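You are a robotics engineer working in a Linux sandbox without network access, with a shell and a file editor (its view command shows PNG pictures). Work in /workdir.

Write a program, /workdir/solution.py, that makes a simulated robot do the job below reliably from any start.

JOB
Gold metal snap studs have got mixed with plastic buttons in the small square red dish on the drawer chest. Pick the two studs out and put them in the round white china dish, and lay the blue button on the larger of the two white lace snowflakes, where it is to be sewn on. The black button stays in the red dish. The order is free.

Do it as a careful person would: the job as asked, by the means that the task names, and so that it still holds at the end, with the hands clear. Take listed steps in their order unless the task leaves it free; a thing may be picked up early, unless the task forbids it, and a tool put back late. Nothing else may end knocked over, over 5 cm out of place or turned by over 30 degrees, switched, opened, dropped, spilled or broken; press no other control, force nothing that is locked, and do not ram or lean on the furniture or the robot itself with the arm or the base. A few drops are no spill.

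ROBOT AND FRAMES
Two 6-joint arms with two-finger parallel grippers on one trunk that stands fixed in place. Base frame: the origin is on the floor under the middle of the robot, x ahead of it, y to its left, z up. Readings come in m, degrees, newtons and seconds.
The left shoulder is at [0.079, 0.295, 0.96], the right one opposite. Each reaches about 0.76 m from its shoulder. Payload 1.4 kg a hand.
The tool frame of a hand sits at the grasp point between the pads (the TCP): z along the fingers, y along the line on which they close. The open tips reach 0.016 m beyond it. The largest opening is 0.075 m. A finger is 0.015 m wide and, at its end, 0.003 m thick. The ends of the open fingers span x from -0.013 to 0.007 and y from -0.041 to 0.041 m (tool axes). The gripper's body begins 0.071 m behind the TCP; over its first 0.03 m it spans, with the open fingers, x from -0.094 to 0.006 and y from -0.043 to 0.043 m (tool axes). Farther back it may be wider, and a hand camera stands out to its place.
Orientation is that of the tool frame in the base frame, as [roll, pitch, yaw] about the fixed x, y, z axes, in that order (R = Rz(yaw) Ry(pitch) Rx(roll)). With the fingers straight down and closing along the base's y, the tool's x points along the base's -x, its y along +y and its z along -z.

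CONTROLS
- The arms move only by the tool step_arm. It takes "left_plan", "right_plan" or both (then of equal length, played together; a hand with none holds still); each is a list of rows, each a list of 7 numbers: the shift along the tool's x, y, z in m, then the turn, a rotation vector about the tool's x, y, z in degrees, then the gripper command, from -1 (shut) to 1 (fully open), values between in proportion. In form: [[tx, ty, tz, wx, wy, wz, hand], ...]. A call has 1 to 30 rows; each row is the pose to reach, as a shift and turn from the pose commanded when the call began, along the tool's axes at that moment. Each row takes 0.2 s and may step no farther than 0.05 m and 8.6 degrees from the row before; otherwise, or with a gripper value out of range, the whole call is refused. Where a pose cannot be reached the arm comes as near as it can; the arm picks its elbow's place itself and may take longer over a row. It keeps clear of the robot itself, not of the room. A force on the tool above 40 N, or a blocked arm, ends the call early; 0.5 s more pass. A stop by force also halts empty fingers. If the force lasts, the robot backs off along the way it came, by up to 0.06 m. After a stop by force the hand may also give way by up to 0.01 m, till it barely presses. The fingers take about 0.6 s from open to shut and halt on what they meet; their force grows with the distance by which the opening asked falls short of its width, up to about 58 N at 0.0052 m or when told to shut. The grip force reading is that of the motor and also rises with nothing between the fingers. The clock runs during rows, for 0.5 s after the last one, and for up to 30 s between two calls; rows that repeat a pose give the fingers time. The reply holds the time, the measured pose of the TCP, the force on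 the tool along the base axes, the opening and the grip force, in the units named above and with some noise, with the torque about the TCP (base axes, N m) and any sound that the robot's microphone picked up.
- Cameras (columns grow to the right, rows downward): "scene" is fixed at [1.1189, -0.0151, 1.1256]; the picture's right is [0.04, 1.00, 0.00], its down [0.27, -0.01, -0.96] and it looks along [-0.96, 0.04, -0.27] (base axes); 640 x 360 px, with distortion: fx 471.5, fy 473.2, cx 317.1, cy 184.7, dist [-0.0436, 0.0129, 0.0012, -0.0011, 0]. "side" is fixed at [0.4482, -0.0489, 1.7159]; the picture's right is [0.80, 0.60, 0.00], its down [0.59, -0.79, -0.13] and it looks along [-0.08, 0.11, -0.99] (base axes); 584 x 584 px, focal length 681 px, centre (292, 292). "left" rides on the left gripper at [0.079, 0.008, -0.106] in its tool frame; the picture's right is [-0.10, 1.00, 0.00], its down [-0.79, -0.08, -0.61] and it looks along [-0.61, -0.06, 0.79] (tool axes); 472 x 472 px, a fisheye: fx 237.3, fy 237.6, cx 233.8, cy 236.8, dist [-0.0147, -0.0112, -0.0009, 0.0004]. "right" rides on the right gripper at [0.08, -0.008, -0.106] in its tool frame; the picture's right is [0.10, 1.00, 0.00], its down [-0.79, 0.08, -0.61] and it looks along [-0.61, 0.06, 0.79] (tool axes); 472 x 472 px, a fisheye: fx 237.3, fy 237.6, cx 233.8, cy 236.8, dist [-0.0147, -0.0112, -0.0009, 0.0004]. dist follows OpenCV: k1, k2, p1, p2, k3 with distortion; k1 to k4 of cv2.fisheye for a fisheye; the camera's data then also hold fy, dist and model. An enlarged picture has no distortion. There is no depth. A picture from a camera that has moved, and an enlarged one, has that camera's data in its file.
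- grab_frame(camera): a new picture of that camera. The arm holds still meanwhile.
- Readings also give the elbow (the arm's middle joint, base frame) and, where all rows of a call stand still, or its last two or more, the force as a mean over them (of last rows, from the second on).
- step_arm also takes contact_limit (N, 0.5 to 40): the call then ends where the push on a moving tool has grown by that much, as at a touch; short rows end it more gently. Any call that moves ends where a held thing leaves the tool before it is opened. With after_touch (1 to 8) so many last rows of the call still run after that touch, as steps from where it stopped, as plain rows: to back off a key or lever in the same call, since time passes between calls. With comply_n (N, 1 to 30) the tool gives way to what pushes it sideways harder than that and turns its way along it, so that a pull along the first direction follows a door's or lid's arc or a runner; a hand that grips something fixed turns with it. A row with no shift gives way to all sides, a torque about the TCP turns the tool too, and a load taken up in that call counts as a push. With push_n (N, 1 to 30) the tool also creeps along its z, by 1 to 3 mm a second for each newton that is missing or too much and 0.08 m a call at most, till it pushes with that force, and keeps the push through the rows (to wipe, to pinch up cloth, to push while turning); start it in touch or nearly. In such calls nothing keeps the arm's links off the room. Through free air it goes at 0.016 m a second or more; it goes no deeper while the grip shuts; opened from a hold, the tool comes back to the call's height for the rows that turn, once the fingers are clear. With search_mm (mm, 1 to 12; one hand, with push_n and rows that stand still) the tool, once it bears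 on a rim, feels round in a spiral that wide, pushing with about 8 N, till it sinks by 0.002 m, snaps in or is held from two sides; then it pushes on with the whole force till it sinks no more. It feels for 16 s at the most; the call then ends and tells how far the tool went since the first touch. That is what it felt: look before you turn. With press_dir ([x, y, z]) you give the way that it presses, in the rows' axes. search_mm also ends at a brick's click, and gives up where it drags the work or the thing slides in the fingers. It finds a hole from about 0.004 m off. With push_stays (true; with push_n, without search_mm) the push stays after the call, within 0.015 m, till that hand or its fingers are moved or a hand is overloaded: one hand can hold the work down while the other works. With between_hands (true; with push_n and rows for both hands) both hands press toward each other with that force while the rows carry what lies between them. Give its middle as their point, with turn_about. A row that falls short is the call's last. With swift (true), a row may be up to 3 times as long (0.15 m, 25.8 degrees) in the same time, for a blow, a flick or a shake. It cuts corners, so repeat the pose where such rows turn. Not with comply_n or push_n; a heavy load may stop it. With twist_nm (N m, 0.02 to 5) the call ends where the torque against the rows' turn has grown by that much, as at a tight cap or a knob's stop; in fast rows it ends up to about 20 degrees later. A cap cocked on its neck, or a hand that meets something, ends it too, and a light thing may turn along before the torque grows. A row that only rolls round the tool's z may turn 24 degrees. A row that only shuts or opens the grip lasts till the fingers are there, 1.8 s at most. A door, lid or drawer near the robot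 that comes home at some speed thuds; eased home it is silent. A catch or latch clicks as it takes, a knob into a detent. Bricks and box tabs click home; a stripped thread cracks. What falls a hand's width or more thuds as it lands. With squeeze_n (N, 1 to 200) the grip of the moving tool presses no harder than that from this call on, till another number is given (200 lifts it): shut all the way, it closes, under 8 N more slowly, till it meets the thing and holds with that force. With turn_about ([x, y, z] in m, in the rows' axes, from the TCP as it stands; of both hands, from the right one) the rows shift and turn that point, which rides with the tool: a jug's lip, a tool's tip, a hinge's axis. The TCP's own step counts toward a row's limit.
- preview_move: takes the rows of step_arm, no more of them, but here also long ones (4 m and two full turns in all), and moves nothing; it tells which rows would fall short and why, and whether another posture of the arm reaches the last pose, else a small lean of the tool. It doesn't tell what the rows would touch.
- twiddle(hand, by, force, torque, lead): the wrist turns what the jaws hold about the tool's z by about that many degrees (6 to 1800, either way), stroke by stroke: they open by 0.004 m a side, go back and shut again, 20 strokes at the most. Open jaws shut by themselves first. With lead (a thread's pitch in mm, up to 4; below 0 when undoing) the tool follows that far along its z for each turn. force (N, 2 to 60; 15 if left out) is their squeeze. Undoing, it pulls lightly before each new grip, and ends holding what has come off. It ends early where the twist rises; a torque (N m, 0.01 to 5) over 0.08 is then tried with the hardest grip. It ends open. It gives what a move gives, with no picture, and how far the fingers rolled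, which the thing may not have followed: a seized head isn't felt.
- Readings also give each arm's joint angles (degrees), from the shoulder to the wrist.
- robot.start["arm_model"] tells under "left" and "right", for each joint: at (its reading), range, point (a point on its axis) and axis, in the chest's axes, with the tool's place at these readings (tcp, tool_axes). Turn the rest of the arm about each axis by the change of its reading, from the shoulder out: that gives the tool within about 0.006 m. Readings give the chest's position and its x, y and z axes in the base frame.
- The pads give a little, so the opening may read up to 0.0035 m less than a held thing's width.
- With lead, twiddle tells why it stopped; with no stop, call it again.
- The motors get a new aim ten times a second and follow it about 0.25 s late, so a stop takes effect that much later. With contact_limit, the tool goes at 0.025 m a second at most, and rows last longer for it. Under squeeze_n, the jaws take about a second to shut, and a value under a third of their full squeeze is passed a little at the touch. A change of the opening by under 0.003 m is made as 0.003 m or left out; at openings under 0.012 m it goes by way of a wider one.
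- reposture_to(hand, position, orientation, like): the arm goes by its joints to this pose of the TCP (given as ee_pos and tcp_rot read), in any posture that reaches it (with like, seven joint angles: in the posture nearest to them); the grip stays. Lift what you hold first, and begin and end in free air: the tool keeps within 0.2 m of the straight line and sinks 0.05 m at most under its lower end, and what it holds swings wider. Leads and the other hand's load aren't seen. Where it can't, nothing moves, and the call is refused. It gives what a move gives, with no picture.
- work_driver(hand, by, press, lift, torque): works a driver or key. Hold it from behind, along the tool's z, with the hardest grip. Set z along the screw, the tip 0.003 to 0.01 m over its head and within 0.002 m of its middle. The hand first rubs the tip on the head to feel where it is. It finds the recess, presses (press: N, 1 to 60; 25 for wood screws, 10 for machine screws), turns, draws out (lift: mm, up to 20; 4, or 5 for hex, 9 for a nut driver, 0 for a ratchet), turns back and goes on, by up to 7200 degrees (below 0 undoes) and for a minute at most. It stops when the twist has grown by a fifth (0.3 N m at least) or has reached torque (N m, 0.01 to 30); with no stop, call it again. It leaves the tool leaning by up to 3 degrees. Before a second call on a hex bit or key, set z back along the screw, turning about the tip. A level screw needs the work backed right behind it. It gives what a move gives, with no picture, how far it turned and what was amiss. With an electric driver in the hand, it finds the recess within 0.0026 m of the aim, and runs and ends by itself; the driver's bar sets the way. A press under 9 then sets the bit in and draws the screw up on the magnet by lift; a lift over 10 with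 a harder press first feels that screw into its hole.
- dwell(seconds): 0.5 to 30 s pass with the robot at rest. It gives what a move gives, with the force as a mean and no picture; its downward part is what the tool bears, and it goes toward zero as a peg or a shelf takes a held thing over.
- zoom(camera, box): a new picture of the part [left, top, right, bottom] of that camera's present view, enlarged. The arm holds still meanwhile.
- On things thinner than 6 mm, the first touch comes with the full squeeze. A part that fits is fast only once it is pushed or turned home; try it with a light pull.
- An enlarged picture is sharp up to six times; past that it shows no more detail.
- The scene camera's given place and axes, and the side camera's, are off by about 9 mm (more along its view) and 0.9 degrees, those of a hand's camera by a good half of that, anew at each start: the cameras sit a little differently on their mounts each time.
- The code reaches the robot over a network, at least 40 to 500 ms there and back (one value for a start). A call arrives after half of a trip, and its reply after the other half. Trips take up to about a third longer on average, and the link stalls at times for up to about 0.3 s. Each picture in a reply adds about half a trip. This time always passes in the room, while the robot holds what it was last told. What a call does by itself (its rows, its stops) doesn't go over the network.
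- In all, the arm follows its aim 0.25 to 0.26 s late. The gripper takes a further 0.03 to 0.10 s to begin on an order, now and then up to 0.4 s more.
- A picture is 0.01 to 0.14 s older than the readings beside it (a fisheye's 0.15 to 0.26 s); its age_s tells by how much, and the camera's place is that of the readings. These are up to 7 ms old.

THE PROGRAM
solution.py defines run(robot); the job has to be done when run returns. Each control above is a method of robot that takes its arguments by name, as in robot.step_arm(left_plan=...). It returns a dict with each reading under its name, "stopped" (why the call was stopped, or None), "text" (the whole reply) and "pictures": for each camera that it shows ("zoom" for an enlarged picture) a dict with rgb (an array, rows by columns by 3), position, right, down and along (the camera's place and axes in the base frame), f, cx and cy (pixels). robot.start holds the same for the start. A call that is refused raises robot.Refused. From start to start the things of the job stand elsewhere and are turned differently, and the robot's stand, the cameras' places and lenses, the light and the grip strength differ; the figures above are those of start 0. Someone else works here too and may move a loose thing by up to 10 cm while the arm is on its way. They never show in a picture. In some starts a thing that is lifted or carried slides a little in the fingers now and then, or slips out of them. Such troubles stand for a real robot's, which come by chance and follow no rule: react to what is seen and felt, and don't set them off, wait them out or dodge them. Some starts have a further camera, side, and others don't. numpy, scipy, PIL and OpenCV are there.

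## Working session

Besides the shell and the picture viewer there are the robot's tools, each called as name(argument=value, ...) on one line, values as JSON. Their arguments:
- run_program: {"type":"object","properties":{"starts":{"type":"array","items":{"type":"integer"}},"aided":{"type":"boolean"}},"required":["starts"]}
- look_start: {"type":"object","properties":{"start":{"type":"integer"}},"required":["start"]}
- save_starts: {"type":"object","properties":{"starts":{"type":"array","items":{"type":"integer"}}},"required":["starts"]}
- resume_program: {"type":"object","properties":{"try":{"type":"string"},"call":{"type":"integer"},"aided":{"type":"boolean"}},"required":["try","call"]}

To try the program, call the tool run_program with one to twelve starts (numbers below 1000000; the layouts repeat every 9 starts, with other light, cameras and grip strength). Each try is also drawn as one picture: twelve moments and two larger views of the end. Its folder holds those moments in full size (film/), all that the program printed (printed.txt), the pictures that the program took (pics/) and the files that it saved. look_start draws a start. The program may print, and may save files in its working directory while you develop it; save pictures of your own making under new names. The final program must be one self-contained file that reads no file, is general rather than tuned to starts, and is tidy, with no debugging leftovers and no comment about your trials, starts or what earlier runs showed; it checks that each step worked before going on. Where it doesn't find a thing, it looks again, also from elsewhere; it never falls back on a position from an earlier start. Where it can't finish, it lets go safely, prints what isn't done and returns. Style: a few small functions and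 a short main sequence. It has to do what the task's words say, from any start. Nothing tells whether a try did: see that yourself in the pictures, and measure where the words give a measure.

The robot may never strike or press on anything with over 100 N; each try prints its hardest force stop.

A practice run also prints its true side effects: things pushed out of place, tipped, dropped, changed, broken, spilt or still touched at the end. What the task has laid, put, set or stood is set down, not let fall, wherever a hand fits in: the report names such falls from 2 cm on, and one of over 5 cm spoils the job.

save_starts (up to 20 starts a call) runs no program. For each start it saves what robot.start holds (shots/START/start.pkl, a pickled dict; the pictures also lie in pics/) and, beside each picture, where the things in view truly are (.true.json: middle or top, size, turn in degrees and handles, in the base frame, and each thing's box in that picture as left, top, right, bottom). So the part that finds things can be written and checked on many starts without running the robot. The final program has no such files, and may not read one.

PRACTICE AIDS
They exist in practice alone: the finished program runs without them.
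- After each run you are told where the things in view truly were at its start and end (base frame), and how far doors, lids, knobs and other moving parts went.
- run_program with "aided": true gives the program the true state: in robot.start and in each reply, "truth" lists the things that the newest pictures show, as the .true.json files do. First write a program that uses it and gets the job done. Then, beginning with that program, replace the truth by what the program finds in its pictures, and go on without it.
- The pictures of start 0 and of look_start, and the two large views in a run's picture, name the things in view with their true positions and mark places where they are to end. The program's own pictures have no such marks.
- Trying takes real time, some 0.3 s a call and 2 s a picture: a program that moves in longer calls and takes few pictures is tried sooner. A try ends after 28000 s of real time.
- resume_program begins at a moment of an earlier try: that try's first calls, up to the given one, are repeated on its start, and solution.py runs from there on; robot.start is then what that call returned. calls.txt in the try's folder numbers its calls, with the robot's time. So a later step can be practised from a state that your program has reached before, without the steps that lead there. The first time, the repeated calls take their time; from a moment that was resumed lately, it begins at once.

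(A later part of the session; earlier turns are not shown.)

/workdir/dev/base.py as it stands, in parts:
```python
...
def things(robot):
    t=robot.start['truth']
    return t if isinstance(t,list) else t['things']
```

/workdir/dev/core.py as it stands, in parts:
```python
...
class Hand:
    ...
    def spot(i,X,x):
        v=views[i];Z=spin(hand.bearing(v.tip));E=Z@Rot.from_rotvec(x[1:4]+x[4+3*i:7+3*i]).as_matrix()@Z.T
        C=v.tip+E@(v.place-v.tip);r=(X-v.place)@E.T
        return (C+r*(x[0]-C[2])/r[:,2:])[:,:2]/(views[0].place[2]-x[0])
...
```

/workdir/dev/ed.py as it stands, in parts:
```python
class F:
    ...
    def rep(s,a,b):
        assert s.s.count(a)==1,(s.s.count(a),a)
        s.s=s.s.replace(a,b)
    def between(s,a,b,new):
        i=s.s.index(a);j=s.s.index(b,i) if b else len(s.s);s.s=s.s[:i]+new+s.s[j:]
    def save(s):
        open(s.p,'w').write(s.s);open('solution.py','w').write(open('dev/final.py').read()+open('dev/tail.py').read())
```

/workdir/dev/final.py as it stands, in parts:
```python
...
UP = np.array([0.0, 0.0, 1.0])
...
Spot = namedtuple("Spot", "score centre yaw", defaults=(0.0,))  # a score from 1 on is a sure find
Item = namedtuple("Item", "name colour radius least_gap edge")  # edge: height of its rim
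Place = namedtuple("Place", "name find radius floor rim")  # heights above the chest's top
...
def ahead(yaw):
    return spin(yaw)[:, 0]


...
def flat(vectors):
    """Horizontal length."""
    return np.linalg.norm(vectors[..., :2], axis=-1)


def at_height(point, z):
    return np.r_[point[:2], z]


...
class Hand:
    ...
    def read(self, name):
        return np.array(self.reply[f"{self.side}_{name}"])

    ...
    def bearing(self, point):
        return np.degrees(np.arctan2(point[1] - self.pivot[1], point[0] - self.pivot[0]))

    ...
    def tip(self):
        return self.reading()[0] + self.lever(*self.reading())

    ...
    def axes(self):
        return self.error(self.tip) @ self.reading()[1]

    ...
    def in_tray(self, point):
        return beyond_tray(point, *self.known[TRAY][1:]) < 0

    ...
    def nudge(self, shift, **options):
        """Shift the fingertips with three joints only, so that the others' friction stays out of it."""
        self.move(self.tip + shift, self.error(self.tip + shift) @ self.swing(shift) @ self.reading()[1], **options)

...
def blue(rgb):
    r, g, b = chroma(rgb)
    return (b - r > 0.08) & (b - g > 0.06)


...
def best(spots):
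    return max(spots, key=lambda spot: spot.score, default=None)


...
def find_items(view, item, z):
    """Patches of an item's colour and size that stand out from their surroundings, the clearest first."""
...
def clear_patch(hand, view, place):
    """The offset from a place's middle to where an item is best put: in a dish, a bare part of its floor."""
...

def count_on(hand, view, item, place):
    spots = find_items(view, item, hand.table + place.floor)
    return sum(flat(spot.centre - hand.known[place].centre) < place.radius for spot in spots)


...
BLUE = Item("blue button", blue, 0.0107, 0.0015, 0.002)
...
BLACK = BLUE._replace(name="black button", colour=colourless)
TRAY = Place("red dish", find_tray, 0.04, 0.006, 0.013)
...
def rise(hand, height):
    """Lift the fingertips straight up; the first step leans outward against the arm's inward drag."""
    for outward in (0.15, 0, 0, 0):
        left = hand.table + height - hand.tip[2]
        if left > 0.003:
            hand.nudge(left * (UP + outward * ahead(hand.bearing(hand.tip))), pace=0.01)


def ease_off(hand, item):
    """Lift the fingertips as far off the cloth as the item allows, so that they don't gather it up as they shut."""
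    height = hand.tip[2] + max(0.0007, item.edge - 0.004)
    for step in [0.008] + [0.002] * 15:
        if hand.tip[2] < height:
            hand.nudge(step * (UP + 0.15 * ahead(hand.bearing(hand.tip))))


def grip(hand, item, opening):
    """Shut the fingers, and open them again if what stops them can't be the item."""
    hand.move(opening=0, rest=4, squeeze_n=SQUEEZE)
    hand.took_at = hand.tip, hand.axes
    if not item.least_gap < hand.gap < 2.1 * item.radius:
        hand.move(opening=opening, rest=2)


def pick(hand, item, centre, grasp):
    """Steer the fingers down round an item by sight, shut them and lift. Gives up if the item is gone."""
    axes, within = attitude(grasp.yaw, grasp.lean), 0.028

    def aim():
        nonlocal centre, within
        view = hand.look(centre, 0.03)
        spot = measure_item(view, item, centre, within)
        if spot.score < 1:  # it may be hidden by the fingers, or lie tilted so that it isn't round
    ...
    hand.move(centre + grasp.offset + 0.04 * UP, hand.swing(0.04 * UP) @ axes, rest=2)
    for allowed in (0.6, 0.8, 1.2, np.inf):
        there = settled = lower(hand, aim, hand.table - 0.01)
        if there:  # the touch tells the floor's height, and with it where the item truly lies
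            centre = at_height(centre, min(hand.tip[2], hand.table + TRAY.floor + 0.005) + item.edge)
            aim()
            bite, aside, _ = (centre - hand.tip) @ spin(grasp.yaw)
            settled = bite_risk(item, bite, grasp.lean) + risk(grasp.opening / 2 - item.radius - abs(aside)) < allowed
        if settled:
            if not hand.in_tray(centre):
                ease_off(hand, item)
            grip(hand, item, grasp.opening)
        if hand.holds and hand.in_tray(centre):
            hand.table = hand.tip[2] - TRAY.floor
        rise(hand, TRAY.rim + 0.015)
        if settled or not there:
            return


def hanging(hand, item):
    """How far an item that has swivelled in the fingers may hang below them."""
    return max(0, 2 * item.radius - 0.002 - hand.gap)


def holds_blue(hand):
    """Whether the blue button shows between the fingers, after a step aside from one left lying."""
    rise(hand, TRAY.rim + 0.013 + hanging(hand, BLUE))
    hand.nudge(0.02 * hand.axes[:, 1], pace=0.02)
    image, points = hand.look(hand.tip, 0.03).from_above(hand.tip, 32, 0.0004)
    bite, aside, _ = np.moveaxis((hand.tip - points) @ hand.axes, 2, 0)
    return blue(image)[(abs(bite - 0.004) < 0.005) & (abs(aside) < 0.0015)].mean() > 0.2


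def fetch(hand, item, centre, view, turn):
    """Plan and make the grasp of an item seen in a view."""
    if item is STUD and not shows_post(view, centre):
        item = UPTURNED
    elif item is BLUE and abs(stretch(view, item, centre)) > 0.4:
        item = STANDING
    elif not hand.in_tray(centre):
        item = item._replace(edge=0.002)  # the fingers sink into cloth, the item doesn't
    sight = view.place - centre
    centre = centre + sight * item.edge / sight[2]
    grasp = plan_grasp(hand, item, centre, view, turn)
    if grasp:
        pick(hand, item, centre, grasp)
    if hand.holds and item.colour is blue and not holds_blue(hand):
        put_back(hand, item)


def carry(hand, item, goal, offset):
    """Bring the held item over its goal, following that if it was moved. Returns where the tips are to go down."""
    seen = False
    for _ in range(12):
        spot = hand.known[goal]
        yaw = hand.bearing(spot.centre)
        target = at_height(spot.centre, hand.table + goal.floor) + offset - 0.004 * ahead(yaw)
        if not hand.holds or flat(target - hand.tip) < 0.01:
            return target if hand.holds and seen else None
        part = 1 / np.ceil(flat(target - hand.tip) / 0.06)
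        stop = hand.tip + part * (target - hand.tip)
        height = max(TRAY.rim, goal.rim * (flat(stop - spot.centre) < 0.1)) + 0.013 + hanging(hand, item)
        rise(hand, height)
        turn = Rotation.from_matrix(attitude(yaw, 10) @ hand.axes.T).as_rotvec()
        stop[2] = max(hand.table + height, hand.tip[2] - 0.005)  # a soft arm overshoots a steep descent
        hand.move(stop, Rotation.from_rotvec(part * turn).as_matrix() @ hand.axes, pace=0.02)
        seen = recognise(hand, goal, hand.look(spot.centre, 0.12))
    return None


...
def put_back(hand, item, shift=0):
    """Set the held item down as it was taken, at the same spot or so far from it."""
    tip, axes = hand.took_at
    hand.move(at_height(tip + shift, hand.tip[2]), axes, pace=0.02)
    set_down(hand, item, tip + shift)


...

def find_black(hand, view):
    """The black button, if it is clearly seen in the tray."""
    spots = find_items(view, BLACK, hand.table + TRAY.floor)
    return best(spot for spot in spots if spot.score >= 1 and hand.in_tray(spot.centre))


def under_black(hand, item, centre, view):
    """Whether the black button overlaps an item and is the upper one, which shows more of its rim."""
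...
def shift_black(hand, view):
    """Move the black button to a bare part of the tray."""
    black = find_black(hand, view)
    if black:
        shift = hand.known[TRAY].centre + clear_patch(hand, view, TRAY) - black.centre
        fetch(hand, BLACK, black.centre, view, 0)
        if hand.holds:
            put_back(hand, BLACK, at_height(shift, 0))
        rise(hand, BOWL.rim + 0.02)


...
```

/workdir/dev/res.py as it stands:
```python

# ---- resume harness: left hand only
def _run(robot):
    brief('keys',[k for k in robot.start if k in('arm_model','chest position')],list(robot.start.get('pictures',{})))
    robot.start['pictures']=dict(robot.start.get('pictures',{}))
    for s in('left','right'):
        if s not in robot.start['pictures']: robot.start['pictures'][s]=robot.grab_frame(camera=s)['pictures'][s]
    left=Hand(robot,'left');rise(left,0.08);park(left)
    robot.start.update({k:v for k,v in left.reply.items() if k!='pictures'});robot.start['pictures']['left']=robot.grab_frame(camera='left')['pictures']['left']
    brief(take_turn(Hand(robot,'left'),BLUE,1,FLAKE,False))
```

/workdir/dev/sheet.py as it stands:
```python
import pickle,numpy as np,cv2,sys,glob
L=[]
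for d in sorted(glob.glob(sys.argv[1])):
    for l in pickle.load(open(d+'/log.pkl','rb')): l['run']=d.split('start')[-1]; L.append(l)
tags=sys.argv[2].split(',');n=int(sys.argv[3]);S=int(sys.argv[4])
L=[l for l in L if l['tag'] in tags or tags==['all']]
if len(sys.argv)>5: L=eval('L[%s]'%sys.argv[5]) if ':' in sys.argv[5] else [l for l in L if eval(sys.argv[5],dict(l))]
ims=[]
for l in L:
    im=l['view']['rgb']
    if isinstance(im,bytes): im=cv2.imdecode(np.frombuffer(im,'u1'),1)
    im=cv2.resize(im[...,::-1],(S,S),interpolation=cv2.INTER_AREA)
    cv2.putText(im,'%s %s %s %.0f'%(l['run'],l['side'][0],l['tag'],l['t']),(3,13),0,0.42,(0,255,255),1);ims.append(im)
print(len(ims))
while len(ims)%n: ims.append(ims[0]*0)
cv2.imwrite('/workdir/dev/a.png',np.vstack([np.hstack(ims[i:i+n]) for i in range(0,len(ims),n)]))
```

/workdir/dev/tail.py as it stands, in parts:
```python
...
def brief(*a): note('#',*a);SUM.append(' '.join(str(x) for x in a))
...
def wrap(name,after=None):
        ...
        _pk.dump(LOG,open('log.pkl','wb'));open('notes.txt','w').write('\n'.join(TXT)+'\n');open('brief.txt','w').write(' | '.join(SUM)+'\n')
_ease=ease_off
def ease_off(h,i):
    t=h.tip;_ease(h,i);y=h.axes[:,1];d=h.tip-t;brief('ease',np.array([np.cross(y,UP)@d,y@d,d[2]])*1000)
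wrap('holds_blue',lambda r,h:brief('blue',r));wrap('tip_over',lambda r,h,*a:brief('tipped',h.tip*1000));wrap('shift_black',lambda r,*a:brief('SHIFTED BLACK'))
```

run_program(starts=[86,88,83])

```text
start 86: the program ran to its end; ended at 269 s after 187 calls; force stops 0; side effects: none; picture: runs/030_start86/film.png
truly, at the start (base frame, m): snap stud middle [0.432, 0.028, 0.767], turned -90.0 degrees; bead dish middle [0.462, -0.196, 0.78], turned 99.0 degrees; snap stud middle [0.432, -0.008, 0.767], turned -90.0 degrees; button middle [0.468, -0.008, 0.767], turned -90.0 degrees; large lace snowflake middle [0.47, 0.191, 0.763], turned -78.0 degrees; stud dish middle [0.45, 0.01, 0.767], turned -90.0 degrees; button middle [0.468, 0.028, 0.766], turned -90.0 degrees; small lace snowflake middle [0.516, 0.095, 0.763], turned -85.0 degrees; christmas stocking middle [0.55, -0.061, 0.762], its own corners [[0.562, 0.169, 0.763], [0.432, -0.215, 0.766], [0.731, -0.004, 0.763], [0.643, 0.124, 0.764]], 100% lying open; top chest drawer middle [0.568, 0.03, 0.684], slid to 0.0 (shut 0.0, open 0.344)
truly, at the end (base frame, m): snap stud middle [0.461, -0.195, 0.771], turned -80.0 degrees; bead dish middle [0.462, -0.196, 0.78], turned 99.0 degrees; snap stud middle [0.447, -0.207, 0.771], turned -120.0 degrees; button middle [0.475, 0.19, 0.767], turned -11.0 degrees; large lace snowflake middle [0.469, 0.191, 0.763], turned -78.0 degrees; small lace snowflake middle [0.516, 0.095, 0.763], turned -85.0 degrees; lace house middle [0.574, -0.493, 0.813], turned -57.0 degrees; button middle [0.469, 0.034, 0.766], turned -91.0 degrees; stud dish middle [0.452, 0.018, 0.766], turned -92.0 degrees; table runner middle [0.493, -0.555, 0.746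], its own corners [[0.04, -0.378, 0.746], [0.04, -0.74, 0.746], [0.946, -0.74, 0.746], [0.946, -0.362, 0.746]], 100% lying open; christmas stocking middle [0.55, -0.061, 0.762], its own corners [[0.562, 0.169, 0.763], [0.432, -0.215, 0.766], [0.731, -0.004, 0.763], [0.643, 0.124, 0.764]], 100% lying open; lace card middle [0.698, -0.464, 0.819], turned -90.0 degrees; lace bowl middle [0.68, -0.191, 0.778], turned -78.0 degrees
truly, parts that move: top chest drawer slides from 0 (shut) to 344 (open) mm: 0 at the start, 0 to 0 on the way, 0 at the end; second chest drawer slides from 0 (shut) to 344 (open) mm: 0 at the start, 0 to 0 on the way, 0 at the end; third chest drawer slides from 0 (shut) to 344 (open) mm: 0 at the start, 0 to 0 on the way, 0 at the end

start 88: the program ran to its end; ended at 306 s after 306 calls; force stops 0; side effects: none; picture: runs/030_start88/film.png
truly, at the start (base frame, m): snap stud middle [0.382, -0.022, 0.767], turned -90.0 degrees; bead dish middle [0.412, -0.277, 0.779], turned 5.0 degrees; snap stud middle [0.382, -0.058, 0.767], turned -90.0 degrees; button middle [0.418, -0.058, 0.767], turned -90.0 degrees; large lace snowflake middle [0.42, 0.141, 0.763], turned -78.0 degrees; stud dish middle [0.4, -0.04, 0.767], turned -90.0 degrees; button middle [0.418, -0.022, 0.766], turned -90.0 degrees; small lace snowflake middle [0.466, 0.045, 0.763], turned -85.0 degrees; christmas stocking middle [0.5, -0.111, 0.762], its own corners [[0.512, 0.119, 0.763], [0.382, -0.266, 0.761], [0.681, -0.054, 0.763], [0.593, 0.074, 0.764]], 100% lying open; lace bowl middle [0.63, -0.241, 0.778], turned -78.0 degrees; top chest drawer middle [0.518, -0.02, 0.684], slid to 0.0 (shut 0.0, open 0.344); lace house middle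 [0.524, -0.543, 0.813], turned -57.0 degrees; quilted placemat middle [0.63, 0.077, 0.761], its own corners [[0.422, 0.225, 0.762], [0.564, -0.154, 0.762], [0.849, -0.068, 0.762], [0.694, 0.31, 0.762]], 100% lying open; tumbler ruler middle [0.683, 0.101, 0.859], turned -62.0 degrees; lace card middle [0.648, -0.514, 0.819], turned -90.0 degrees
truly, at the end (base frame, m): snap stud middle [0.394, -0.275, 0.77], turned -96.0 degrees; bead dish middle [0.413, -0.274, 0.779], turned 5.0 degrees; snap stud middle [0.411, -0.287, 0.77], turned 171.0 degrees; button middle [0.428, 0.136, 0.767], turned -22.0 degrees; large lace snowflake middle [0.42, 0.141, 0.763], turned -78.0 degrees; christmas stocking middle [0.499, -0.111, 0.764], its own corners [[0.513, 0.12, 0.763], [0.383, -0.262, 0.761], [0.677, -0.053, 0.763], [0.582, 0.069, 0.77]], 100% lying open; stud dish middle [0.402, -0.029, 0.766], turned -94.0 degrees; small lace snowflake middle [0.466, 0.046, 0.763], turned -85.0 degrees; button middle [0.419, -0.015, 0.766], turned -92.0 degrees; lace house middle [0.524, -0.543, 0.813], turned -57.0 degrees; lace bowl middle [0.63, -0.241, 0.778], turned -78.0 degrees; lace card middle [0.648, -0.514, 0.819], turned -90.0 degrees; table runner middle [0.443, -0.605, 0.746], its own corners [[-0.01, -0.427, 0.746], [-0.01, -0.79, 0.746], [0.896, -0.79, 0.746], [0.896, -0.412, 0.746]], 100% lying open; tumbler ruler middle [0.683, 0.101, 0.859], turned -62.0 degrees; quilted placemat middle [0.63, 0.077, 0.761], its own corners [[0.422, 0.225, 0.762], [0.564, -0.154, 0.762], [0.849, -0.068, 0.762], [0.694, 0.31, 0.762]], 100% lying open; wrought easel middle [0.697, 0.104, 0.887], turned -62.0 degrees
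truly, parts that move: top chest drawer slides from 0 (shut) to 344 (open) mm: 0 at the start, 0 to 0 on the way, 0 at the end; second chest drawer slides from 0 (shut) to 344 (open) mm: 0 at the start, 0 to 0 on the way, 0 at the end; third chest drawer slides from 0 (shut) to 344 (open) mm: 0 at the start, 0 to 0 on the way, 0 at the end; fourth chest drawer slides from 0 (shut) to 344 (open) mm: 0 at the start, 0 to 0 on the way, 0 at the end

start 83: the program ran to its end; ended at 215 s after 211 calls; force stops 0; side effects: none; picture: runs/030_start83/film.png
truly, at the start (base frame, m): snap stud middle [0.382, 0.028, 0.767], turned -90.0 degrees; bead dish middle [0.408, -0.201, 0.78], turned 67.0 degrees; snap stud middle [0.382, -0.008, 0.767], turned -90.0 degrees; button middle [0.418, -0.008, 0.767], turned -90.0 degrees; large lace snowflake middle [0.42, 0.191, 0.763], turned -78.0 degrees; stud dish middle [0.4, 0.01, 0.767], turned -90.0 degrees; button middle [0.418, 0.028, 0.766], turned -90.0 degrees; small lace snowflake middle [0.466, 0.095, 0.763], turned -85.0 degrees; christmas stocking middle [0.5, -0.061, 0.762], its own corners [[0.512, 0.169, 0.763], [0.381, -0.214, 0.763], [0.681, -0.004, 0.763], [0.593, 0.124, 0.764]], 100% lying open; lace bowl middle [0.63, -0.191, 0.778], turned -78.0 degrees; tumbler ruler middle [0.683, 0.151, 0.859], turned -62.0 degrees; top chest drawer middle [0.518, 0.03, 0.684], slid to 0.0 (shut 0.0, open 0.344); quilted placemat middle [0.63, 0.127, 0.761], its own corners [[0.422, 0.275, 0.762], [0.564, -0.104, 0.762], [0.849, -0.018, 0.762], [0.694, 0.36, 0.762]], 100% lying open; wrought easel middle [0.697, 0.154, 0.887], turned -62.0 degrees
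truly, at the end (base frame, m): snap stud middle [0.401, -0.203, 0.771], turned -67.0 degrees; bead dish middle [0.408, -0.201, 0.78], turned 67.0 degrees; snap stud middle [0.409, -0.192, 0.771], turned -128.0 degrees; button middle [0.428, 0.192, 0.767], turned -15.0 degrees; large lace snowflake middle [0.42, 0.192, 0.763], turned -78.0 degrees; small lace snowflake middle [0.466, 0.095, 0.763], turned -85.0 degrees; lace house middle [0.524, -0.493, 0.813], turned -57.0 degrees; button middle [0.418, 0.03, 0.766], turned -89.0 degrees; stud dish middle [0.401, 0.013, 0.767], turned -90.0 degrees; table runner middle [0.443, -0.555, 0.746], its own corners [[-0.01, -0.377, 0.746], [-0.01, -0.74, 0.746], [0.896, -0.74, 0.746], [0.896, -0.362, 0.746]], 100% lying open; christmas stocking middle [0.5, -0.061, 0.762], its own corners [[0.512, 0.169, 0.763], [0.381, -0.214, 0.763], [0.681, -0.004, 0.763], [0.593, 0.124, 0.764]], 100% lying open; lace card middle [0.648, -0.464, 0.819], turned -90.0 degrees; lace bowl middle [0.63, -0.191, 0.778], turned -78.0 degrees; tumbler ruler middle [0.683, 0.151, 0.859], turned -62.0 degrees; quilted placemat middle [0.63, 0.127, 0.761], its own corners [[0.422, 0.275, 0.762], [0.564, -0.104, 0.762], [0.849, -0.018, 0.762], [0.694, 0.36, 0.762]], 100% lying open; wrought easel middle [0.697, 0.154, 0.887], turned -62.0 degrees
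truly, parts that move: top chest drawer slides from 0 (shut) to 344 (open) mm: 0 at the start, 0 to 0 on the way, 0 at the end; second chest drawer slides from 0 (shut) to 344 (open) mm: 0 at the start, 0 to 0 on the way, 0 at the end; third chest drawer slides from 0 (shut) to 344 (open) mm: 0 at the start, 0 to 0 on the way, 0 at the end
```

```bash
cd /workdir; for d in runs/030_*; do echo $d; cat $d/brief.txt | sed -E 's/rel z/down/g; s/sag.*eye \[[^]]*\]//; s/stopped in row . \([a-z]* hand\): //g; s/\| LOST[^|]*//g' | cut -c1-300; done
```

```text
runs/030_start83

  right table 754  | n=0 | 
    t26 loose [369.7  32.8 764.3] | r0.1 yaw-50 lean2 b3 op23 | z765.9 | z765.9 | shut g11.8 | rel [ 0.4 -0.1  0.7] g11.8 | carry [ 392.5 -206.7  768.6] g11.8 | down770.9 F1.4 | n=1 | 
    t90 loose [370.2   1.  765.6] | r0.2 yaw10 lean4 b2 op21 | z763.8 | shut g11.8 | rel [0.4 2.  0.7] g11.8 | carry [ 401.5 -194.7  766.7] g11.8 | down769.2 F0.0 | n=2 | 
  left table 762  | n=0 | 
    t162 loose [416.8   1.9 764.6] | r0.1 yaw-50 lean2 b7 op29 | z760.9 | shut g20.5 | rel [ 7.9 -0.6  2. ] g20.5 | blue True | carry [417.8 207.  761.8] g20.5 | down763.9 F1.5 | n=1 | n=1
runs/030_start86

  right table 758  | n=0 | 
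    t32 loose [417.   32.1 765.4] | r0.1 yaw-40 lean2 b3 op23 | z765.8 | shut g11.5 | rel [2.8 0.9 0.7] g8.0 | carry [ 443.  -199.7  768.7] g8.0 | down770.9 F0.4 | n=1 | 
    t98 loose [418.3   3.6 765.7] | r0.2 yaw0 lean2 b3 op22 | z763.7 | shut g11.5 | rel [3.  0.9 0.7] g11.5 | carry [ 429.  -209.7  767.2] g11.5 | down769.6 F0.5 | n=2 | 
  left table 761  | n=0 | 
    t197 loose [478.6   0.6 768.5] | r0.2 yaw-60 lean8 b5 op29 | z764.1 | shut g20.6 | rel [8.2 0.8 2. ] g20.6 | blue True | carry [478.3 196.3 765.1] g20.6 | down765.7 F1.1 | n=1 | n=1
runs/030_start88

  right table 754  | n=0 | 
    t26 loose [367.5 -18.3 766.1] | r0.1 yaw-40 lean2 b3 op23 | z765.9 | shut g11.6 | STOP 49.7 rise the held thing left [365.4 -22.  787.9] | rel [ 0.4 -0.   0.7] g0.0 | carry None g0.0 | n=0 | 
    t58 loose [366.  -16.8 765.7] | r0.1 yaw-30 lean2 b3 op23 | z765.6 | shut g11.6 | rel [2.1 0.5 0.7] g11.6 | carry [ 377.6 -278.5  768.5] g11.6 | down769.5 F0.1 | n=1 | 
    t109 loose [366.8 -45.5 765.5] | r0.2 yaw50 lean2 b3 op21 | z766.7 | shut g11.6 | rel [2.  0.8 0.7] g8.2 | STOP 134.0 carry the held thing left [ 373.7 -109.6  790.1] | carry None g0.0 | n=1 | 
    t146 loose [357.7 -68.4 763.5] | UP r0.2 yaw40 lean24 b6 op23 | z760.9 | ease [-0.2 -0.5  0.8] | shut g0.0 | rel [5.1 0.2 3.5] g23.1 | carry None g23.1 | n=1 | 
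    t184 loose [463.3 -93.9 763.5] | r0.0 yaw-30 lean2 b5 op23 | z762.7 | ease [ 0.4 -0.   0.9] | shut g3.7 | rel [ 4.5 -0.6  2. ] g3.7 | carry [ 390.6 -290.6  769.5] g3.7 | down772.4 F1.1 | n=2 | 
  left table 763  | n=0 | 
    t253 loose [419.  -52.2 768. ] | r0.1 yaw-50 lean4 b7 op30 | z763.5 | shut g20.7 | rel [10.1  0.1  2. ] g20.7 | blue True | carry [420.2 143.4 764.3] g20.7 | down766.1 F1.3 | n=1 | n=1
```

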